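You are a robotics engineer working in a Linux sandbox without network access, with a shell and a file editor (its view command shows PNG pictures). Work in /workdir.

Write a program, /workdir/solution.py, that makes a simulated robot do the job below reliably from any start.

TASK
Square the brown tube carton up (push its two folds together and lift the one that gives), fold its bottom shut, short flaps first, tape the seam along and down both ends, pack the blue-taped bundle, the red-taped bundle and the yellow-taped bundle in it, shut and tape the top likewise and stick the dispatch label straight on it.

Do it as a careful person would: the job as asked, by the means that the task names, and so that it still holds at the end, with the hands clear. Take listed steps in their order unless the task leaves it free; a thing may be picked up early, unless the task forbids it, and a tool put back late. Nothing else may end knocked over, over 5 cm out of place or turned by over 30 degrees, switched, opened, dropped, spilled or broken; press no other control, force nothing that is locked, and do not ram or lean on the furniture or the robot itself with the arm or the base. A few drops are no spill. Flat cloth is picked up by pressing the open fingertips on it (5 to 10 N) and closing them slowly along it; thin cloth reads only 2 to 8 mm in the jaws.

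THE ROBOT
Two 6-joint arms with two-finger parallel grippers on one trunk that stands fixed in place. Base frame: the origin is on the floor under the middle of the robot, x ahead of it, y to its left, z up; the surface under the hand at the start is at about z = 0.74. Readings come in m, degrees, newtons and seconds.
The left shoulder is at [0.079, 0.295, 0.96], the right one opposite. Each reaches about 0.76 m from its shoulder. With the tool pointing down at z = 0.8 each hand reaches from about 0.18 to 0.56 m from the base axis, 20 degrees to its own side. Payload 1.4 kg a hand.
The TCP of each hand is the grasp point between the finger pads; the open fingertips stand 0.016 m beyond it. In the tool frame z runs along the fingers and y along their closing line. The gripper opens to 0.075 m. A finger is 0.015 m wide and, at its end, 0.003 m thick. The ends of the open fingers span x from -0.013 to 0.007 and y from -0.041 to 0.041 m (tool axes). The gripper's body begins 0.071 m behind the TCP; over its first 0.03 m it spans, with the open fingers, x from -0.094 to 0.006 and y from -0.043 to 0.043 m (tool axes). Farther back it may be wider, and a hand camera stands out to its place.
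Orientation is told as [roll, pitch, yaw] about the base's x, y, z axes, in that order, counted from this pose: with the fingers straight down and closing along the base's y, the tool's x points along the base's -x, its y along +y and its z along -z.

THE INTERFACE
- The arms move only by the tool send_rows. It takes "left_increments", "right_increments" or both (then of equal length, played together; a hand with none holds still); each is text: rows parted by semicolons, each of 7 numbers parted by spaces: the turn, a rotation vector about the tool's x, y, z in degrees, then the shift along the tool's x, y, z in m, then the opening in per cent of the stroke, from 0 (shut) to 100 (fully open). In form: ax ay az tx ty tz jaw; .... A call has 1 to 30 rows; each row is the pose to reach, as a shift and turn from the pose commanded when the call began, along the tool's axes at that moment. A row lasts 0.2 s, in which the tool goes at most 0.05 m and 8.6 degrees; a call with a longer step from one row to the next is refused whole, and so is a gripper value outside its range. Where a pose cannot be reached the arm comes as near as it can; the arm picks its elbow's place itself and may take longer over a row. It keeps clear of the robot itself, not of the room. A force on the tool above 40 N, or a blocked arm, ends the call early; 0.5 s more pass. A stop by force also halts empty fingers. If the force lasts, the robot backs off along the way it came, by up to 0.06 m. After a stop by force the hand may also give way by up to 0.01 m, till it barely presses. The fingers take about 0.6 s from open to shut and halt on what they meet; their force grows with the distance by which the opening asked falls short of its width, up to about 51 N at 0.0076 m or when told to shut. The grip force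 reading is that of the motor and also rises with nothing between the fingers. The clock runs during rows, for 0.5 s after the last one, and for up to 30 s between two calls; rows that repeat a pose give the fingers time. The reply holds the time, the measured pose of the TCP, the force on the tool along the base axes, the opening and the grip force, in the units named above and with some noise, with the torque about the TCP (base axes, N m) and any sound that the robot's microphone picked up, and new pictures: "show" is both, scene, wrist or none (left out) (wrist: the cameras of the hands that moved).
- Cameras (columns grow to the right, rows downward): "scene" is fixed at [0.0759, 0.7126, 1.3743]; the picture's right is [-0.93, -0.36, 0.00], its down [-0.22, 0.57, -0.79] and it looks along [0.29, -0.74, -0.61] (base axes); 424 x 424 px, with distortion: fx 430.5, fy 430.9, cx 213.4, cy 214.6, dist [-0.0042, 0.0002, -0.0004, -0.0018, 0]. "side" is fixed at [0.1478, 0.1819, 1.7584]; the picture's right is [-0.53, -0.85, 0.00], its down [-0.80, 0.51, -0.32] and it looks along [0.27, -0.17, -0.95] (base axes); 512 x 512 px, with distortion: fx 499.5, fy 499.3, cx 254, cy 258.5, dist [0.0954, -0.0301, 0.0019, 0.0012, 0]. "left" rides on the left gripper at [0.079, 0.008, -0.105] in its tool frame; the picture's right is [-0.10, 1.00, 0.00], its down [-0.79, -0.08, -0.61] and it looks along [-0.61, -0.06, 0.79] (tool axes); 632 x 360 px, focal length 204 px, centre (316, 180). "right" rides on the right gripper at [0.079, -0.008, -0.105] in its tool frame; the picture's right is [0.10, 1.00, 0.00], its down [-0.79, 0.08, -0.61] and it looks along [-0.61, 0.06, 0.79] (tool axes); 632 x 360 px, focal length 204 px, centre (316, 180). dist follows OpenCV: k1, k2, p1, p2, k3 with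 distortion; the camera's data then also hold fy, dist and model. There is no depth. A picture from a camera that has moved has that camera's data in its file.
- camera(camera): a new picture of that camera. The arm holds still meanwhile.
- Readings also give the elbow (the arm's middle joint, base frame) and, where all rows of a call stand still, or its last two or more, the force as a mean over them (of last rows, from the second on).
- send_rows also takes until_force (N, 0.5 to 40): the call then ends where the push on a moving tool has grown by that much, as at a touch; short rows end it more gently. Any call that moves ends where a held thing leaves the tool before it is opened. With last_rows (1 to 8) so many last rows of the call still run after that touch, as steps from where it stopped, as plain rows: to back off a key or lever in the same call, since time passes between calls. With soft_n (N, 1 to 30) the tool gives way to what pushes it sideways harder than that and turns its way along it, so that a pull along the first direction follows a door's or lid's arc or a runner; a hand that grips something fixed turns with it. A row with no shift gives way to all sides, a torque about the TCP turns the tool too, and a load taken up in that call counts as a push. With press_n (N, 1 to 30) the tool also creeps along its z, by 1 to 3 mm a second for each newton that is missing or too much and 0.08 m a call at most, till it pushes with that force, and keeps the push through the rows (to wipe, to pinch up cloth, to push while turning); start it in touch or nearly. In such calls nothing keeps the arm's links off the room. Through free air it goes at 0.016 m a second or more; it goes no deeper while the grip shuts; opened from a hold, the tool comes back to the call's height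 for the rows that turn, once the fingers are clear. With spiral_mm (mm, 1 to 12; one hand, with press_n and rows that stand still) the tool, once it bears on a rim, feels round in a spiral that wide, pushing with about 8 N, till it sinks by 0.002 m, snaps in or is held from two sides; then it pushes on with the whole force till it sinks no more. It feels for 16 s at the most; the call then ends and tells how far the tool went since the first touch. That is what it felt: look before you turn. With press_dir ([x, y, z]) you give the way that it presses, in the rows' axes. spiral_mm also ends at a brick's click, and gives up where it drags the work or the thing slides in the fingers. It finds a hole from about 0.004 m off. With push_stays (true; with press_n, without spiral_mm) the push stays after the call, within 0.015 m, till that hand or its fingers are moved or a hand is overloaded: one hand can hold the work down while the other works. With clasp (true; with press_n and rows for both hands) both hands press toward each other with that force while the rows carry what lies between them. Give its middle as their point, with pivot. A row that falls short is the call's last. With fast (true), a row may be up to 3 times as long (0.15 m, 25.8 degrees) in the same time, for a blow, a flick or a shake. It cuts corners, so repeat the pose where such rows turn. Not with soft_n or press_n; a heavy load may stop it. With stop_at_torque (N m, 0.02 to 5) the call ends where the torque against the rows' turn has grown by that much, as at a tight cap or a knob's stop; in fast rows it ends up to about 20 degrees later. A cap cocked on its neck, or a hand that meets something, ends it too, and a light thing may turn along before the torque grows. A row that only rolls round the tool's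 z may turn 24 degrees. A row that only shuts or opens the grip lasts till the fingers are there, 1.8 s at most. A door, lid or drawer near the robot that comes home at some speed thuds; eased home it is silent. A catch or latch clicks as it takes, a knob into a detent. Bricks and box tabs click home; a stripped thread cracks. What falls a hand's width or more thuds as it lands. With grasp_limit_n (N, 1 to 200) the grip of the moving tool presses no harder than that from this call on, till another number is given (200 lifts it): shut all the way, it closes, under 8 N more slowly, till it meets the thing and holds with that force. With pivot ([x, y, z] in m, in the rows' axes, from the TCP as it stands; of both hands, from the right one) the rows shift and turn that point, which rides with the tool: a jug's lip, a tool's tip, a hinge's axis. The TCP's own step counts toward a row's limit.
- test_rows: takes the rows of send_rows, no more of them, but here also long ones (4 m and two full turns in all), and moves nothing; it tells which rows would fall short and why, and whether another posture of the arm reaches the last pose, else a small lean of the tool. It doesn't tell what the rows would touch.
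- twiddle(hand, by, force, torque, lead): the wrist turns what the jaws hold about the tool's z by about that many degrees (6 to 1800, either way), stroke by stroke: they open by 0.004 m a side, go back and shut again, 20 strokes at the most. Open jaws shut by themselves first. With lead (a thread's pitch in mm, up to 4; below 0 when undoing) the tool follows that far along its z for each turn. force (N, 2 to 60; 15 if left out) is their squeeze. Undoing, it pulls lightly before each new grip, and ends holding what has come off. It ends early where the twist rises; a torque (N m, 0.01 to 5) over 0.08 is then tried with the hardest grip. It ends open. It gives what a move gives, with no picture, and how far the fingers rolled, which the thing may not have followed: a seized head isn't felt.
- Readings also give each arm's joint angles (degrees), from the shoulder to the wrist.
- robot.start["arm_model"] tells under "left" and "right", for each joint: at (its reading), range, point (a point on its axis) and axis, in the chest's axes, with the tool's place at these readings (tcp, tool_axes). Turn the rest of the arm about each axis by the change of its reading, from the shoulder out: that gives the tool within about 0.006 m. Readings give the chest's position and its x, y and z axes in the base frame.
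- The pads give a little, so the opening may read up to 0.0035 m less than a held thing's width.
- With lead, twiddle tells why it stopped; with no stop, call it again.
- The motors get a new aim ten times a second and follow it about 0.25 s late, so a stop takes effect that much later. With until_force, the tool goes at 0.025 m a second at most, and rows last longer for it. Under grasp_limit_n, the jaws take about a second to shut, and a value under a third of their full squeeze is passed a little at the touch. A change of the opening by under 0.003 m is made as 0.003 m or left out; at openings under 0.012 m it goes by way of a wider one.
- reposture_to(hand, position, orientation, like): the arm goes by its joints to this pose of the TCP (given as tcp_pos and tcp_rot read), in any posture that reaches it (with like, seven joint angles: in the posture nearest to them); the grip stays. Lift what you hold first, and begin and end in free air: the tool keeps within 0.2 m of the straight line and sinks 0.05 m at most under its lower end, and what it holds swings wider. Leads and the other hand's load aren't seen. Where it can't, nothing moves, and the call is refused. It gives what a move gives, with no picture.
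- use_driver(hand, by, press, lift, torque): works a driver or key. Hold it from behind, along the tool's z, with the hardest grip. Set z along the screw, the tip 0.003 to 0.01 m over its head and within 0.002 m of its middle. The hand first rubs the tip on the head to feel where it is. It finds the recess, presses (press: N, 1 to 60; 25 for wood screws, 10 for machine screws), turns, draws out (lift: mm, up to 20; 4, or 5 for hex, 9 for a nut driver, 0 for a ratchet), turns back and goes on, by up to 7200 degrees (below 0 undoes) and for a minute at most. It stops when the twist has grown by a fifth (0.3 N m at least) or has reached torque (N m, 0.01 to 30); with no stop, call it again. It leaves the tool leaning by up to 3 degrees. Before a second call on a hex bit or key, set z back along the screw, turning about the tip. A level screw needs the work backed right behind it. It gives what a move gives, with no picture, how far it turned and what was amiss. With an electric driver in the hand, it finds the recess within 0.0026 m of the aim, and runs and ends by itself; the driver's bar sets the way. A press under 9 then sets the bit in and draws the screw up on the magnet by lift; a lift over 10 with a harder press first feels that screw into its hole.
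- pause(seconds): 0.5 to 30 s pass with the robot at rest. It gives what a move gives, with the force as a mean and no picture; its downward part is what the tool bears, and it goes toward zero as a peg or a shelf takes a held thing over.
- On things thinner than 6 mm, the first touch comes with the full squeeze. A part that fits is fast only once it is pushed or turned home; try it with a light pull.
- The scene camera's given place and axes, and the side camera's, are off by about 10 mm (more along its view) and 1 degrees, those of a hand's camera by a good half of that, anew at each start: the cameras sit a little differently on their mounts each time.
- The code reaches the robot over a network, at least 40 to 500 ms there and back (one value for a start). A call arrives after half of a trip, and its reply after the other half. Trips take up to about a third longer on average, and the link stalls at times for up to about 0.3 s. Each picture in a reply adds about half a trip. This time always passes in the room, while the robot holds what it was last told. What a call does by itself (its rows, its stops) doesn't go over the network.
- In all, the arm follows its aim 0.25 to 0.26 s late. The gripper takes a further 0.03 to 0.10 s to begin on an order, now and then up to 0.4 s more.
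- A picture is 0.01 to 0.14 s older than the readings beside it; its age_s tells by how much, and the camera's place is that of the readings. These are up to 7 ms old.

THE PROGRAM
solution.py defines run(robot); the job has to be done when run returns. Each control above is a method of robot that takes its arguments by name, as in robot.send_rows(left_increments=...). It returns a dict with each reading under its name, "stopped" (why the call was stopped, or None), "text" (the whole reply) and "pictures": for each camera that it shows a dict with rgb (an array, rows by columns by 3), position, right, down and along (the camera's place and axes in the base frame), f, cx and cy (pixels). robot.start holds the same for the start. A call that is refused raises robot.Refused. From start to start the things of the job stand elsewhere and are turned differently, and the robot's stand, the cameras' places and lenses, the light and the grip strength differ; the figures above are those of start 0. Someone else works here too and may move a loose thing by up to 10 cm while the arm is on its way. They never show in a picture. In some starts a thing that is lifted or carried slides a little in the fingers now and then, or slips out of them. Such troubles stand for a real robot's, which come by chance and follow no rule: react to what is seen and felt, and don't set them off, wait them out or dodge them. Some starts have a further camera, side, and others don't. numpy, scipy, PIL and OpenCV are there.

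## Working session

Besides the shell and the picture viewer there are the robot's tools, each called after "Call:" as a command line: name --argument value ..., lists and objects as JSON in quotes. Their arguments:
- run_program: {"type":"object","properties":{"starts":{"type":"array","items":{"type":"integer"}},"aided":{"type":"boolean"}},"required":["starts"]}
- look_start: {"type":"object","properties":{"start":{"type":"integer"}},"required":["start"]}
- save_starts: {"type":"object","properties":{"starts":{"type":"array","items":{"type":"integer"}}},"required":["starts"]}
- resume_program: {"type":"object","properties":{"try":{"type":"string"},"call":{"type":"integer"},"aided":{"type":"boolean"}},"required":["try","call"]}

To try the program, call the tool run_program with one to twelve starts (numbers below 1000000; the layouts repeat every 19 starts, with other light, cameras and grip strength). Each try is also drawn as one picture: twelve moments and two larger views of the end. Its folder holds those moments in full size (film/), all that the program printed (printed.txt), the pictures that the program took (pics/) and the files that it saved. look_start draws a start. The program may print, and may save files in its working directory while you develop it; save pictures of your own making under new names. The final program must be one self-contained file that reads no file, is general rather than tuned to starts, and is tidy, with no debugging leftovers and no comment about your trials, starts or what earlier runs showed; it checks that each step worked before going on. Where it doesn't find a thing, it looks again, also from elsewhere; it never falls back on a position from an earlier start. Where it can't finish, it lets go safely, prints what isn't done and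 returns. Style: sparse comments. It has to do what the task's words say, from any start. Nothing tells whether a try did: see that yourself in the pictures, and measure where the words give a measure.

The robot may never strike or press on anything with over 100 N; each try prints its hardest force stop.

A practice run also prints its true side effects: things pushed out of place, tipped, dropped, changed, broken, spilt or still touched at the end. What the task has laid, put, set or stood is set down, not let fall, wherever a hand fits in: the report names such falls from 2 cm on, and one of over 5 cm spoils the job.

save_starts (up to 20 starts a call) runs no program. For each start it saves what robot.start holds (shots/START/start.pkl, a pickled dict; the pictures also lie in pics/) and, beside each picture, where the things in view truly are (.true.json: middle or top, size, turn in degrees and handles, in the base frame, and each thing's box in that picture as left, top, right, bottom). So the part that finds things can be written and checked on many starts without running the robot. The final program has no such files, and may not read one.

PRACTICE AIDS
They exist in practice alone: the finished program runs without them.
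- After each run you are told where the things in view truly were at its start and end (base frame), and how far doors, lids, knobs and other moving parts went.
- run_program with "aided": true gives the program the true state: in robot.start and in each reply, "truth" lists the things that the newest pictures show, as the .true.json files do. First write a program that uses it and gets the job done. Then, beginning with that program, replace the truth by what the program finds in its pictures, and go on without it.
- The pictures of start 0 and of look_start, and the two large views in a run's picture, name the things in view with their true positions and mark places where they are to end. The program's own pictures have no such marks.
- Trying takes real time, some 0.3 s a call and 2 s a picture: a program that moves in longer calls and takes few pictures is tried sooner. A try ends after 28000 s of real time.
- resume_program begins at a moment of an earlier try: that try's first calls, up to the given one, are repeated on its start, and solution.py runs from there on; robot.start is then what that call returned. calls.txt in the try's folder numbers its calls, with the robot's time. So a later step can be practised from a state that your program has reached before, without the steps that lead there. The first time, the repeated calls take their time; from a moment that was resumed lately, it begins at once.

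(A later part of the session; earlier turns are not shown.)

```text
truly, at the start (base frame, m): brown tube carton middle [0.343, -0.011, 0.742], turned -71.0 degrees; blue-taped bundle middle [0.445, 0.186, 0.758], turned -94.0 degrees; brown tube carton inside top [0.301, -0.025, 0.823], turned -71.0 degrees; red-taped bundle middle [0.477, 0.265, 0.758], turned -89.0 degrees; yellow-taped bundle middle [0.498, 0.382, 0.758], turned 109.0 degrees; dispatch label middle [0.705, -0.185, 0.815], turned -101.0 degrees; brown tube carton left bottom flap middle [0.247, -0.001, 0.748], turned to 0.0 degrees (shut 90.0, open 0.0); brown tube carton front bottom flap middle [0.256, -0.04, 0.742], turned to 0.0 degrees (shut 90.0, open 0.0); brown tube carton left wall middle [0.33, 0.027, 0.748], turned to 2.0 degrees (shut 90.0, open 0.0); brown tube carton back bottom flap middle [0.308, -0.192, 0.751], turned to 0.0 degrees (shut 90.0, open 0.0); brown tube carton back wall middle [0.394, -0.162, 0.751], turned to 178.0 degrees (shut 90.0, open 0.0); brown tube carton left top flap middle [0.413, 0.055, 0.748], turned to 0.0 degrees (shut 90.0, open 0.0); brown tube carton front top flap middle [0.429, 0.019, 0.742], turned to 0.0 degrees (shut 90.0, open 0.0); brown tube carton back top flap middle [0.481, -0.133, 0.751], turned to 0.0 degrees (shut 90.0, open 0.0)
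truly, at the end (base frame, m): brown tube carton middle [0.359, 0.025, 0.792], turned 136.0 degrees; dispatch label middle [0.395, 0.055, 0.845], turned -133.0 degrees; blue tape gun middle [0.44, -0.397, 0.769], turned 6.0 degrees; brown tube carton right top flap middle [0.357, 0.14, 0.839], turned to 89.8 degrees (shut 90.0, open 0.0); brown tube carton right wall middle [0.328, 0.169, 0.792], turned to 89.7 degrees (shut 90.0, open 0.0); brown tube carton back top flap middle [0.444, 0.114, 0.843], turned to 90.1 degrees (shut 90.0, open 0.0); brown tube carton right bottom flap middle [0.357, 0.14, 0.745], turned to 89.7 degrees (shut 90.0, open 0.0); brown tube carton back wall middle [0.472, 0.143, 0.792], turned to 90.3 degrees (shut 90.0, open 0.0); brown tube carton front top flap middle [0.387, 0.054, 0.843], turned to 90.1 degrees (shut 90.0, open 0.0); brown tube carton front bottom flap middle [0.387, 0.054, 0.742], turned to 90.0 degrees (shut 90.0, open 0.0); brown tube carton left top flap middle [0.474, 0.027, 0.839], turned to 89.8 degrees (shut 90.0, open 0.0)
truly, parts that move: brown tube carton left bottom flap turns from 90 (shut) to 0 (open) degrees: 0 at the start, -1.5 to 134.5 on the way, 89.7 at the end; brown tube carton front bottom flap turns from 90 (shut) to 0 (open) degrees: 0 at the start, 0 to 90.3 on the way, 90 at the end; brown tube carton left wall turns from 90 (shut) to 0 (open) degrees: 2 at the start, 2 to 121.9 on the way, 89.7 at the end; brown tube carton back bottom flap turns from 90 (shut) to 0 (open) degrees: 0 at the start, -10.8 to 90.3 on the way, 90 at the end; brown tube carton back wall turns from 90 (shut) to 0 (open) degrees: 178 at the start, 58.1 to 178 on the way, 90.3 at the end; brown tube carton left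 top flap turns from 90 (shut) to 0 (open) degrees: 0 at the start, -2.6 to 104.8 on the way, 89.8 at the end; brown tube carton front top flap turns from 90 (shut) to 0 (open) degrees: 0 at the start, -3.9 to 90.3 on the way, 90.1 at the end; brown tube carton back top flap turns from 90 (shut) to 0 (open) degrees: 0 at the start, -3 to 90.3 on the way, 90.1 at the end

start 138: the program ran to its end; ended at 1622 s after 880 calls; force stops 0; side effects: none; picture: runs/165_start138/film.png
truly, at the start (base frame, m): blue-taped bundle middle [0.435, 0.068, 0.758], turned 86.0 degrees; brown tube carton inside top [0.415, -0.09, 0.823], turned -90.0 degrees; red-taped bundle middle [0.426, 0.141, 0.758], turned -94.0 degrees; yellow-taped bundle middle [0.574, 0.281, 0.758], turned -51.0 degrees; dispatch label middle [0.685, -0.3, 0.815], turned -90.0 degrees; ball bearing middle [0.145, 0.48, 0.744], turned -180.0 degrees; ball bearing middle [0.145, 0.55, 0.744], turned -180.0 degrees; fibre vane middle [0.072, 0.462, 0.755], turned 0.0 degrees; nylon parts holder middle [0.072, 0.542, 0.756], turned 180.0 degrees; brown tube carton back bottom flap middle [0.369, -0.25, 0.751], turned to 0.0 degrees (shut 90.0, open 0.0); blue tape gun middle [0.494, -0.498, 0.769], turned 5.0 degrees; brown tube carton back wall middle [0.46, -0.25, 0.751], turned to 178.0 degrees (shut 90.0, open 0.0)
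truly, at the end (base frame, m): brown tube carton middle [0.415, -0.132, 0.792], turned 152.0 degrees; dispatch label middle [0.431, -0.092, 0.845], turned -119.0 degrees; ball bearing middle [0.145, 0.48, 0.744], turned -180.0 degrees; fibre vane middle [0.072, 0.462, 0.755], turned 0.0 degrees; ball bearing middle [0.145, 0.55, 0.744], turned -180.0 degrees; blue tape gun middle [0.492, -0.496, 0.769], turned 5.0 degrees; nylon parts holder middle [0.072, 0.542, 0.756], turned 180.0 degrees; brown tube carton front top flap middle [0.434, -0.096, 0.843], turned to 90.2 degrees (shut 90.0, open 0.0); brown tube carton right top flap middle [0.381, -0.022, 0.839], turned to 89.9 degrees (shut 90.0, open 0.0); brown tube carton left top flap middle [0.525, -0.098, 0.839], turned to 89.9 degrees (shut 90.0, open 0.0); brown tube carton front bottom flap middle [0.434, -0.096, 0.742], turned to 90.0 degrees (shut 90.0, open 0.0)
truly, parts that move: brown tube carton back bottom flap turns from 90 (shut) to 0 (open) degrees: 0 at the start, -8.6 to 90.3 on the way, 90.1 at the end; brown tube carton back wall turns from 90 (shut) to 0 (open) degrees: 178 at the start, 60.5 to 178 on the way, 90.2 at the end; brown tube carton back top flap turns from 90 (shut) to 0 (open) degrees: 0 at the start, -0.4 to 90.3 on the way, 90.1 at the end; brown tube carton front bottom flap turns from 90 (shut) to 0 (open) degrees: 0 at the start, -1 to 90.3 on the way, 90 at the end; brown tube carton left bottom flap turns from 90 (shut) to 0 (open) degrees: 0 at the start, -2.5 to 131.5 on the way, 89.7 at the end; brown tube carton left wall turns from 90 (shut) to 0 (open) degrees: 2 at the start, 2 to 119.5 on the way, 89.8 at the end; brown tube carton left top flap turns from 90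 (shut) to 0 (open) degrees: 0 at the start, -2.1 to 104.4 on the way, 89.9 at the end; brown tube carton front top flap turns from 90 (shut) to 0 (open) degrees: 0 at the start, -5.6 to 90.3 on the way, 90.2 at the end

start 139: the program ran to its end; ended at 1432 s after 851 calls; force stops 0; side effects: none; picture: runs/165_start139/film.png
truly, at the start (base frame, m): brown tube carton middle [0.383, -0.091, 0.742], turned -94.0 degrees; blue-taped bundle middle [0.542, -0.088, 0.758], turned 177.0 degrees; brown tube carton inside top [0.339, -0.088, 0.823], turned -94.0 degrees; red-taped bundle middle [0.422, 0.1, 0.758], turned -81.0 degrees; yellow-taped bundle middle [0.454, 0.2, 0.758], turned 86.0 degrees; dispatch label middle [0.641, -0.356, 0.815], turned -113.0 degrees; brown tube carton left bottom flap middle [0.299, -0.045, 0.748], turned to 0.0 degrees (shut 90.0, open 0.0); brown tube carton back bottom flap middle [0.281, -0.244, 0.751], turned to 0.0 degrees (shut 90.0, open 0.0); brown tube carton front bottom flap middle [0.292, -0.085, 0.742], turned to 0.0 degrees (shut 90.0, open 0.0); brown tube carton left wall middle [0.386, -0.051, 0.748], turned to 2.0 degrees (shut 90.0, open 0.0); brown tube carton back wall middle [0.372, -0.251, 0.751], turned to 178.0 degrees (shut 90.0, open 0.0); brown tube carton right bottom flap middle [0.282, -0.284, 0.745], turned to -0.0 degrees (shut 90.0, open 0.0); brown tube carton right wall middle [0.369, -0.291, 0.745], turned to 2.0 degrees (shut 90.0, open 0.0); brown tube carton back top flap middle [0.463, -0.257, 0.751], turned to 0.0 degrees (shut 90.0, open 0.0); brown tube carton left top flap middle [0.473, -0.057, 0.748], turned to 0.0 degrees (shut 90.0, open 0.0);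 brown tube carton front top flap middle [0.474, -0.097, 0.742], turned to 0.0 degrees (shut 90.0, open 0.0)
truly, at the end (base frame, m): brown tube carton middle [0.385, -0.171, 0.792], turned 138.0 degrees; dispatch label middle [0.409, -0.131, 0.845], turned -133.0 degrees; blue tape gun middle [0.389, -0.551, 0.769], turned 4.0 degrees; brown tube carton front top flap middle [0.413, -0.141, 0.843], turned to 90.2 degrees (shut 90.0, open 0.0); brown tube carton left top flap middle [0.5, -0.165, 0.839], turned to 89.9 degrees (shut 90.0, open 0.0); brown tube carton left wall middle [0.531, -0.193, 0.792], turned to 89.9 degrees (shut 90.0, open 0.0); brown tube carton right top flap middle [0.38, -0.056, 0.839], turned to 89.9 degrees (shut 90.0, open 0.0); brown tube carton back top flap middle [0.468, -0.08, 0.843], turned to 90.1 degrees (shut 90.0, open 0.0); brown tube carton right wall middle [0.35, -0.028, 0.792], turned to 89.9 degrees (shut 90.0, open 0.0); label feeder middle [0.665, -0.366, 0.777], turned -113.0 degrees
truly, parts that move: brown tube carton left bottom flap turns from 90 (shut) to 0 (open) degrees: 0 at the start, -0.2 to 129.8 on the way, 89.7 at the end; brown tube carton back bottom flap turns from 90 (shut) to 0 (open) degrees: 0 at the start, -12.7 to 90.3 on the way, 90 at the end; brown tube carton front bottom flap turns from 90 (shut) to 0 (open) degrees: 0 at the start, -3.9 to 90.3 on the way, 90 at the end; brown tube carton left wall turns from 90 (shut) to 0 (open) degrees: 2 at the start, 2 to 119.6 on the way, 89.9 at the end; brown tube carton back wall turns from 90 (shut) to 0 (open) degrees: 178 at the start, 60.4 to 178 on the way, 90.1 at the end; brown tube carton right bottom flap turns from 90 (shut) to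 0 (open) degrees: -0 at the start, -0 to 116.9 on the way, 89.7 at the end; brown tube carton right wall turns from 90 (shut) to 0 (open) degrees: 2 at the start, 2 to 119.6 on the way, 89.9 at the end; brown tube carton back top flap turns from 90 (shut) to 0 (open) degrees: 0 at the start, -2.9 to 90.3 on the way, 90.1 at the end
```

```bash
cd /workdir; ls; ls tries 2>/dev/null | tail -15; cmp solution.py old/solution_final2.py && echo same; cat last.py; cat ends.py
```

```text
__pycache__
body_rows.pkl
col.py
cr.py
crop.py
cs.py
dev
dry.py
e1.py
e2.py
ed.py
ends.py
er.py
exp
ez.py
feas.py
fing.py
fitk.py
gfit.py
gfit2.py
go.py
ins.py
last.py
lay.py
lf.py
lf0.txt
lf1.txt
lg
lib.py
mk.sh
mont.py
old
ov.py
p.py
pc.py
pics
plan.py
py
q1.py
q2.py
q3.py
reg.py
rg
rs.py
runs
shots
sm.py
solution.py
src
start0
study.py
study2.py
sv.py
t.py
t0.py
t1.py
t2.py
t3.py
t4.py
t5.py
th.py
tk.py
tl
tl.py
tm.py
tp.py
tq.py
tr.npy
tr.py
ty.py
v
walls.py
same
import sys, glob, cv2, json, numpy as np
b=sys.argv[1]
ims=[]
num=lambda f:int(f.split('/')[-1].split('_')[0])
for r in sorted(glob.glob('runs/%s_start*'%b), key=lambda r:int(r.split('start')[1])):
    best=None
    for f in sorted(glob.glob(r+'/pics/*_right.png'), key=num)[-4:]:
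        im=cv2.imread(f); h=cv2.cvtColor(im,cv2.COLOR_BGR2HSV)
        j=json.load(open(f.replace('.png','.json')))
        m=((h[...,0]>8)&(h[...,0]<24)&(h[...,1]>60)).sum()
        if best is None or m>best[0]*0.9: best=(m,im)
    im=best[1][:330,76:556].copy()
    cv2.putText(im,r.split('start')[1],(3,16),0,0.6,(0,255,255),2); ims.append(im)
while len(ims)%4: ims.append(0*ims[0])
cv2.imwrite('v/a.png',np.vstack([np.hstack(ims[i:i+4]) for i in range(0,len(ims),4)]))
import sys, glob, cv2, numpy as np
b=sys.argv[1]
ims=[]
for r in sorted(glob.glob('runs/%s_start*'%b), key=lambda r:int(r.split('start')[1])):
    fs=sorted(glob.glob(r+'/pics/*_right.png'), key=lambda f:int(f.split('/')[-1].split('_')[0]))
    f=sorted(glob.glob(r+'/film/*.png'))[-1]
    im=cv2.imread(f); im=cv2.resize(im,(480,int(480*im.shape[0]/im.shape[1])),interpolation=cv2.INTER_AREA)
    cv2.putText(im,r.split('start')[1],(3,16),0,0.6,(0,255,255),2); ims.append(im)
while len(ims)%4: ims.append(0*ims[0])
cv2.imwrite('v/a.png',np.vstack([np.hstack(ims[i:i+4]) for i in range(0,len(ims),4)]))
```

```bash
cd /workdir; cat src/70_opening.py | head -330
```

```text
# ---------------------------------------------------------------- clearing the table

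WORK_PLACE = vec(0.38, -0.08, TABLE)


class Clearing(Planner):
    @plan(facing=EITHER, lean=(-10, 0, 55, 12))
    def taking(self, at, bundle, carton, c):
        grip = with_point(TIP, vec(0, 0, 0.009), aim(90 * (1 - sign(c.facing)), c.lean))
        path = (at @ grip).moved(z=column(0.07, 0))
        ease = self.ease(self.stance("left", path, bundle.jaw), without=[bundle.name], avoid=carton.boxes())
        return SimpleNamespace(ease=ease + 6, grip=grip, ready={"left": (path.listed()[0], bundle.jaw)})

    def parking(self, at, bundle, grip):
        """How well a place suits a bundle: for the hand, among the other things, and for being away from the work."""
        box, upright = bundle.boxes(at)[0], with_point(TIP, vec(0, 0, 0.009), aim(90 * (1 - sign(grip.R[1, 1]))))
        hands = [self.ease(self.stance("left", (at @ g).moved(z=column(0.07, 0)), bundle.jaw), without=[bundle.name]) for g in (grip, upright)]
        points = box.points((7, 2, 1))
        remote = np.minimum(norm(points - WORK_PLACE) - 0.53, FLAT.boxes(self.carton.at)[0].distance(points) - 0.16).min(-1)
        return 2 * least(*hands), 2 * least(self.room(box, [bundle.name]) - 30, self.support(box) - 15), 400 * np.minimum(remote, 0)

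    def parking_place(self, bundle, grip):
        """A better place for a bundle, or None."""
        c = search(lambda c: self.parking(spot(c.x, c.y, c.yaw), bundle, grip), 12, 2,
                   x=(0.2, 0.42, 0.6, 2), y=(0.1, 0.7, 0.75, 2), yaw=(-180, 0, 180, 0))
        goal = spot(c.x, c.y, c.yaw)
        (hand, _, remote), (*fits, better) = self.parking(self.at[bundle.name], bundle, grip), self.parking(goal, bundle, grip)
        return goal if min(fits) > 0 and (better > remote + 10 or hand < 20) else None

    def park(self, bundle):
        motion = self.best(self.taking, self.at[bundle.name], bundle, self.carton)
        goal = self.parking_place(bundle, motion.grip)
        if goal:
            self.lift(bundle, self.taking, bundle, self.carton, facing=motion.c.facing)
            self.lay(bundle, goal)

    def clear_table(self):
        self.place(Lying(self.at["carton"], 2))
        waiting = sorted(BUNDLES, key=lambda bundle: norm(self.at[bundle.name].p - self.carton.at.p))

        def park_next():
            self.park(waiting[-1])
            waiting.pop()

        self.persist(lambda: not waiting, park_next, 8)


# ---------------------------------------------------------------- squaring the carton up

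FOLD, HINGE, FLAP_EDGE, FORK = vec(-0.123, 0, 0.002), vec(0.12, 0, 0.003), 0.1305, 60


def toward(at, x=0.0, y=0.0, z=0.0):
    return act(at.R, vec(x, y, z))


def on_wall(at, angle, radius, out=0.0, along=0.0):
    """A place on the rising wall of the lying carton."""
    return at @ (HINGE + vec(radius * cos(angle) + out * sin(angle), along, radius * sin(angle) - out * cos(angle)))


def pinch(flap, along, radius, facing, lean):
    return with_point(TIP, flap @ vec(0, along, radius), flap.R @ aim(90 * facing, lean))


class Opening(Clearing):
    cracked, pin_height, right_error, packed = False, 0.0055, 0.0, ()

    @plan(left_along=(-0.04, 0, 0.04, 1), left_yaw=(-150, -45, 60, 1), left_lean=(0, 15, 45),
          right_along=(-0.04, 0, 0.04, 1), right_yaw=(-60, 45, 150, 1), right_lean=(0, 15, 45))
    def sliding(self, carton, goal, c):
        lying = isinstance(carton, Lying)
        places = ((-0.085, 0.008), (0.105, 0.011)) if lying else ((0.09, carton.height + 0.002), (-0.09, carton.height + 0.002))
        turns = aim(c.left_yaw - carton.at.yaw, c.left_lean), aim(c.right_yaw - carton.at.yaw, c.right_lean)
        # A carton that stands on its open flaps tips easily, unless it is pressed behind its middle.
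        behind = np.clip((carton.at.inv() @ goal.p)[..., 1] / -0.04, -1, 1) * (not lying and not carton.sealed)
        alongs = [0.04 * behind + along * (1 - 0.75 * np.abs(behind)) for along in (c.left_along, c.right_along)]
        tips = {hand: carton.at.blend(goal, column(0, 0.25, 0.5, 0.75, 1, 1)) @ with_point(TIP, vec(x, along, z), R)
                for hand, (x, z), along, R in zip(HANDS, places, alongs, turns)}
        on_way, clear = carton.at.blend(goal, column(0.25, 0.5, 0.75, 1)), 0.04 + lying * WIDTH * sin(carton.corner)
        ease = least(self.ease(*[self.stance(hand, tips[hand].moved(z=column(clear, 0, 0, 0, 0, clear + 0.01))) for hand in HANDS]),
                     15 * lying + self.room(FLAT.boxes(on_way)[0] if lying else carton.but(at=on_way).bulk()),
                     15 + self.support(Box(goal, (-0.12, -0.07, 0), (0.12, 0.07, 0))))
        return SimpleNamespace(ease=ease, tips=tips, clear=clear, ready={hand: (tips[hand].listed()[0].moved(z=clear), 0) for hand in HANDS})

    def slide(self, goal):
        """Both hands press on the flat or shut carton and draw it along."""
        m, before = self.prepare(self.sliding, goal), self.carton
        down, pull = (9.0, 4.0) if self.packed else (4.0, 2.2 if isinstance(before, Lying) else 1.4)
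        ends = {hand: m.tips[hand].listed() for hand in HANDS}
        self.move(0.05, **{hand: [ends[hand][0].moved(z=0.005), pushing(hand, ends[hand][0], -down * UP)] for hand in HANDS})
        self.move(0.05, 15, **{hand: pushing(hand, m.tips[hand], pull * unit(ends[hand][-1].p - ends[hand][0].p) - down * UP) for hand in HANDS})
        self.place(before.but(at=goal))
        self.move(0.06, **{hand: [ends[hand][-1], ends[hand][-1].moved(z=m.clear + 0.01)] for hand in HANDS})
        self.review(HANDS, *self.guesses(), *self.guesses(before))
        self.cracked &= self.carton.corner > 6

    @plan(end=EITHER, pin_at=(-0.07, 0.005, 0.01), pin_turn=(-36, 0, 36, 3), pin_tilt=(7, 9, 10), camera=EITHER, swing=(-42, 0, 42, 7), lean=(36, 44, 54))
    def cracking(self, carton, c):
        at, end, camera = carton.at, sign(c.end), sign(c.camera)
        R = at.R @ rx(-end * c.pin_tilt) @ aim(90 * end + c.pin_turn)
        pin = with_point(vec(0.007, 0, 0.016), at @ vec(c.pin_at, end * FLAP_EDGE, 0), R)
        out = toward(at, y=end)
        finger = TIP - vec(0, camera * 0.2 * STROKE, 0)
        R = at.R @ aim(180 + c.swing, c.lean, 90 * camera)
        angles = column(1, 3, 6, 10, 15, 20, 25, 30)
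        lift = with_point(finger, on_wall(at, angles, 0.148, along=end * 0.103) - 0.002 * UP, R)
        inward = np.minimum(angles, 4)
        force = toward(at, -inward * cos(angles) - 2 * sin(angles), 0, 2 * cos(angles) - inward * sin(angles))
        beside = with_point(finger, on_wall(at, column(10, 5, 0, 0, 15, 30), column(0.18, 0.18, 0.18, 0.14, 0.14, 0.14), along=end * 0.103), R)
        risen = carton.but(corner=30)
        left = self.stance("left", Pose(pin.p + out * column(0.015, 0.015, 0.015, -0.012, -0.012, -0.012)[..., None], pin.R))
        ease = least(self.ease(left, self.stance("right", beside, 40)), self.ease(left, touch=risen.boxes()) + 8,
                     self.room(Box(at, (-0.124, -0.131, 0), (0.284, 0.131, 0.1))), 15 + self.support(Box(at, (-0.12, -0.07, 0), (0.12, 0.07, 0))))
        start = with_point(finger, at @ vec(0.295, end * 0.103, 0.001), R)
        return SimpleNamespace(ease=ease, pin=pin, out=out, lift=lift, force=force, finger=finger, start=start,
                               ready={"left": (Pose(pin.p + 0.012 * out + 0.035 * UP, pin.R), 0), "right": (start.moved(z=0.03), 40)})

    def crack(self):
        """The left fingertip pins the rim of the lower flap, which stands out a little, while the right lifts the fold."""
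        m = self.prepare(self.cracking)
        outside = Pose(m.pin.p + 0.01 * m.out, m.pin.R)
        higher = self.feel_table(left=outside, right=m.start)
        level, near = outside.moved(z=higher["left"] + self.pin_height), vec(0.004, 0.004, 0.0012)
        self.exact(near, left=level, right=m.start.moved(z=higher["right"] + 0.0035))
        for inward in (0.007, 0.013, 0.019):
            self.exact(near, left=Pose(level.p - inward * m.out, level.R))
        pinned = Pose(self.tool("left").p - 0.003 * UP, m.pin.R)
        pushed = m.out * min(0.0, (pinned.p - m.pin.p) @ m.out + 0.004)
        self.move(0.04, left=pushing("left", pinned.moved(z=-0.002), -3 * UP - 0.3 * m.out))
        rim = self.tool("left").p[2] - outside.p[2] - higher["left"]
        self.pin_height += -0.0015 if rim > 0.005 else 0.0008
        if rim > 0.005:
            self.move(0.05, left=[pinned, m.ready["left"][0]])
            raise Trouble("the fingertip has missed the flap's rim")
        self.move(0.05, left=pushing("left", pinned, -11 * UP - 0.5 * m.out))
        for inward in (0.012, 0.024):
            self.exact(near, right=m.start.moved(*pushed + toward(self.carton.at, -inward, 0, higher["right"] + 0.0025)))
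        self.move(0.03, right=pushing("right", m.lift.moved(*pushed + higher["right"] * UP), m.force, m.finger))
        top = self.tool("right")
        self.move(0.05, right=top)
        self.move(0.05, left=[pinned, Pose(pinned.p + 0.015 * m.out + 0.012 * UP, pinned.R), m.ready["left"][0].moved(z=0.03)])
        at = self.carton.at.moved(*pushed)
        self.move(0.05, right=[top.moved(*toward(at, 0.03, 0, -0.035)), m.start.moved(z=0.012), m.start.moved(z=0.05)])
        self.place(self.carton.but(at=at, corner=6))
        self.cracked, self.right_error = True, higher["right"]
        self.review(HANDS)

    @plan(left_tilt=(-25, 0, 25), left_camera=EITHER, right_tilt=(-25, 0, 25), right_camera=EITHER, lean=(25, 30, 35))
    def squaring(self, carton, c):
        at, camera = carton.at, sign(c.right_camera)

        def left(angle, out=0.0):
            R = at.R @ rx(c.left_tilt) @ aim(0, np.interp(angle, (50, 100), (31, 58)), 90 * sign(c.left_camera))
            return with_point(TIP, at @ (FOLD - vec(out, 0, 0)), R)

        R, finger = at.R @ rx(c.right_tilt) @ aim(180, c.lean, 90 * camera), TIP - vec(0, camera * FORK * STROKE / 200, 0)

        def right(angle, out=0.0):
            deep = np.interp(angle, (60, 110), (0.013, 0.022))
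            slope = np.maximum(angle, 90 - c.lean)
            fold = on_wall(at, angle, WIDTH, CARD / 2) + (0.002 + self.right_error) * UP
            return with_point(finger, fold + toward(at, out - deep * cos(slope), 0, -deep * sin(slope)), R)

        angles, outs = column(5, 30, 60, 90, 115), column(0.02, 0, 0, 0, 0)
        backing = self.stance("left", left(angles, outs))
        ease = least(self.ease(backing, self.stance("right", right(angles, outs), FORK)), backing.gap(TRUNK[0]) - 15,
                     self.ease(self.stance("left", left(115).along(z=-0.08))), self.ease(self.stance("right", right(135), FORK)),
                     self.room(Box(at, (-0.124, -0.131, 0), (0.28, 0.131, 0.1))), self.room(Box(at, (-0.24, -0.131, 0.05), (0.2, 0.131, 0.167))))
        angle = np.maximum(carton.corner, 5)
        return SimpleNamespace(ease=ease, left=left, right=right, finger=finger,
                               ready={"left": (left(angle, 0.018).moved(z=0.03), 0), "right": (right(angle, 0.025).moved(z=0.03), FORK)})

    def square(self):
        """The hands push the two folds together while the right one, forked over its fold, rises; bent well past square, the tube stays so."""
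        m = self.prepare(self.squaring)
        at, first = self.carton.at, max(self.carton.corner, 5)
        self.exact(0.002, left=m.left(first, 0.006).moved(z=0.006), right=m.right(first, 0.018))
        self.move(0.05, left=pushing("left", m.left(first, 0.006), -6 * UP))
        at = at.along(-0.006)
        m = self.squaring(self.carton.but(at=at), m.c)
        angles = column(first, first, *np.arange(first, 90, 5), 90, 95, 100, 105, 110, 115, 118)
        push = np.interp(angles, (15, 30, 45, 60, 80, 90, 118), (12, 9.5, 7.5, 5, 3, 2.5, 1))
        push[:2] *= column(0.25, 0.65)
        right = m.right(angles)
        line = unit(at @ FOLD - right @ m.finger) * push[..., None] + UP * np.interp(angles, (80, 100, 118), (0.5, 0, -3))[..., None]
        backing = -line * vec(0.8, 0.8, 0) - UP * np.interp(angles, (30, 80), (6, 2))[..., None]
        lefts, rights = pushing("left", m.left(angles), backing).listed(), pushing("right", right, line, m.finger).listed()
        half, self.cracked = max(3, int((angles < 48).sum())), False
        try:
            self.move(0.04, left=lefts[:half], right=rights[:half])
            between = (self.tool("right") @ m.finger - self.tool("left") @ TIP) - (right.listed()[half - 1] @ m.finger - at @ FOLD)
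            if between @ toward(at, 1) > 0.025:
                raise Trouble("the tube has stayed flat")
            self.move(0.04, left=lefts[half:], right=rights[half:])
        except Trouble:
            self.settle(*HANDS)
            reached = angles[norm(right.p - self.tool("right").p).argmin()]
            self.move(0.05, right=[m.right(np.linspace(reached, first, 6), 0.008), m.right(first, 0.04), m.right(first, 0.04).moved(z=0.03)])
            raise
        self.move(0.04, right=pushing("right", m.right(118), -4 * UP))
        self.move(0.1, left=m.left(115).along(z=-0.08))
        self.place(self.carton.but(at=at, corner=122))
        self.rest("left")
        angles, down = column(122, 126, 130, 135, 135, 135, 125, 115, 105, 95), column(4, 4, 4, 4, 5, 5, 2.5, 2, 1.5, 0)
        self.move(0.05, right=[pushing("right", m.right(angles), toward(at, 0, 0, -down)), m.right(95, 0.03).moved(z=0.05)])
        self.place(self.carton.but(corner=88))
        self.review(HANDS, *self.guesses())

    def open_up(self):
        x, y, yaw = *self.carton.at.p[:2], self.carton.at.yaw
        begun = self.carton.corner > 15 or self.cracked

        def uses(carton):
            return [(self.squaring, carton)] + ([] if begun else [(self.cracking, carton), (self.grasping, carton.but(corner=88), "right")])

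        if self.well_placed(uses, -6 if begun else 12, self.sliding, self.slide, x=(0.25, x, 0.6), y=(-0.25, y, 0.35), yaw=(yaw - 50, yaw, yaw + 50)):
            self.square() if begun else self.crack()

    def square_up(self):
        self.persist(lambda: self.carton.corner > 68, self.open_up, 10)

    # ------------------------------------------------------------ standing it up

    def upper_pinch(self, carton, bend, c):
        return pinch(carton.flap(1, -bend), c.along, FLAP - 0.035, sign(c.facing), c.lean)

    @plan(facing=EITHER, lean=(-20, 25, 70, 2), along=(-0.06, 0, 0.06, 2), bend=(5, 15, 25), slant=(-1.5, 0, 1.5, 2))
    def grasping(self, carton, hand, c):
        first = self.upper_pinch(carton, c.bend, c)

        def astride(out):
            return with_point(TIP, carton.flap(1, 2) @ vec(0, c.along + c.slant * out, FLAP - 0.035 + out), first.R)

        arm = self.stance(hand, astride(column(0.05, 0)), 60)
        ease = least(self.ease(arm, touch=[carton.leaf(1, 2)]), 8 + self.ease(arm, avoid=[carton.leaf(k) for k in (0, 2, 3)]))
        return SimpleNamespace(ease=ease, first=first, astride=astride)

    @plan(**grasping.ranges, last=(70, 85, 90))
    def standing(self, carton, hand, goal, c):
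        goal = goal.turned(rz(180.0 * (np.abs(wrap(goal.yaw - carton.at.yaw - 30)) > 90)))
        grasp = self.grasping(carton, hand, c)
        grip, half = carton.frame.inv() @ self.upper_pinch(carton, 0, c), CARD + WIDTH / 2 * sin(carton.corner)
        foot, end = (carton.frame @ Pose((0, -half, -carton.height), rx(-90))), goal.along(y=-half)

        def tilted(foot, tilt):
            return foot @ Pose(R=rx(90 - tilt)) @ Pose((0, half, carton.height))

        share = column(*np.linspace(0, 1, 7))
        frames = tilted(foot.blend(end, share).moved(z=0.03), c.bend + share * (c.last - 5 - c.bend))
        tilts = c.last - 10 + column(0, 0.5, 1) * (100 - c.last)
        hinge = carton.frame.inv() @ carton.flap(1, 0)
        landing = tilted(end, tilts) @ hinge.turned(ry(-(tilts - np.minimum(tilts, c.last)))) @ (hinge.inv() @ grip)
        final = tilted(end, 90) @ hinge.turned(ry(c.last - 90)) @ (hinge.inv() @ grip)
        bulk = Box(frames, (-0.13, -half, -carton.height), (0.13, half, FLAP))
        ease = least(grasp.ease, self.ease(self.stance(hand, frames @ grip)), self.ease(self.stance(hand, landing)), self.room(bulk),
                     25 + self.support(Carton(goal).bulk()), self.ease(self.stance(hand, final.along(z=-0.05), 50)))
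        return SimpleNamespace(ease=ease, grasp=grasp, carry=frames @ grip, landing=landing, final=final, ready={hand: (grasp.astride(0.05), 60)})

    def stand(self, hand, goal):
        """Pinches the upper flap, swings the carton upright just clear of the table, and sets it down."""
        m = self.prepare(self.standing, hand, goal)
        lying = self.carton
        self.move(0.05, **{hand: [m.grasp.astride(0.05), m.grasp.astride(0)]})
        self.move(0.05, jaw={hand: 0}, **{hand: [m.grasp.first] * 3})
        if not 0.001 < self.width(hand) < 0.006:
            self.grip(hand, 60)
            raise Trouble("the flap is not in the fingers")
        upright = Carton(goal, min(lying.corner, 90), OPEN, lying.sealed)
        try:
            self.move(0.08, 25, **{hand: pushing(hand, m.carry, UP)})
            self.move(0.05, **{hand: m.landing})
            self.grip(hand, 50)
            self.move(0.06, **{hand: m.final.along(z=-0.05)})
        except Trouble:
            self.withdraw()
        self.place(upright)
        self.review([hand], lying)
```

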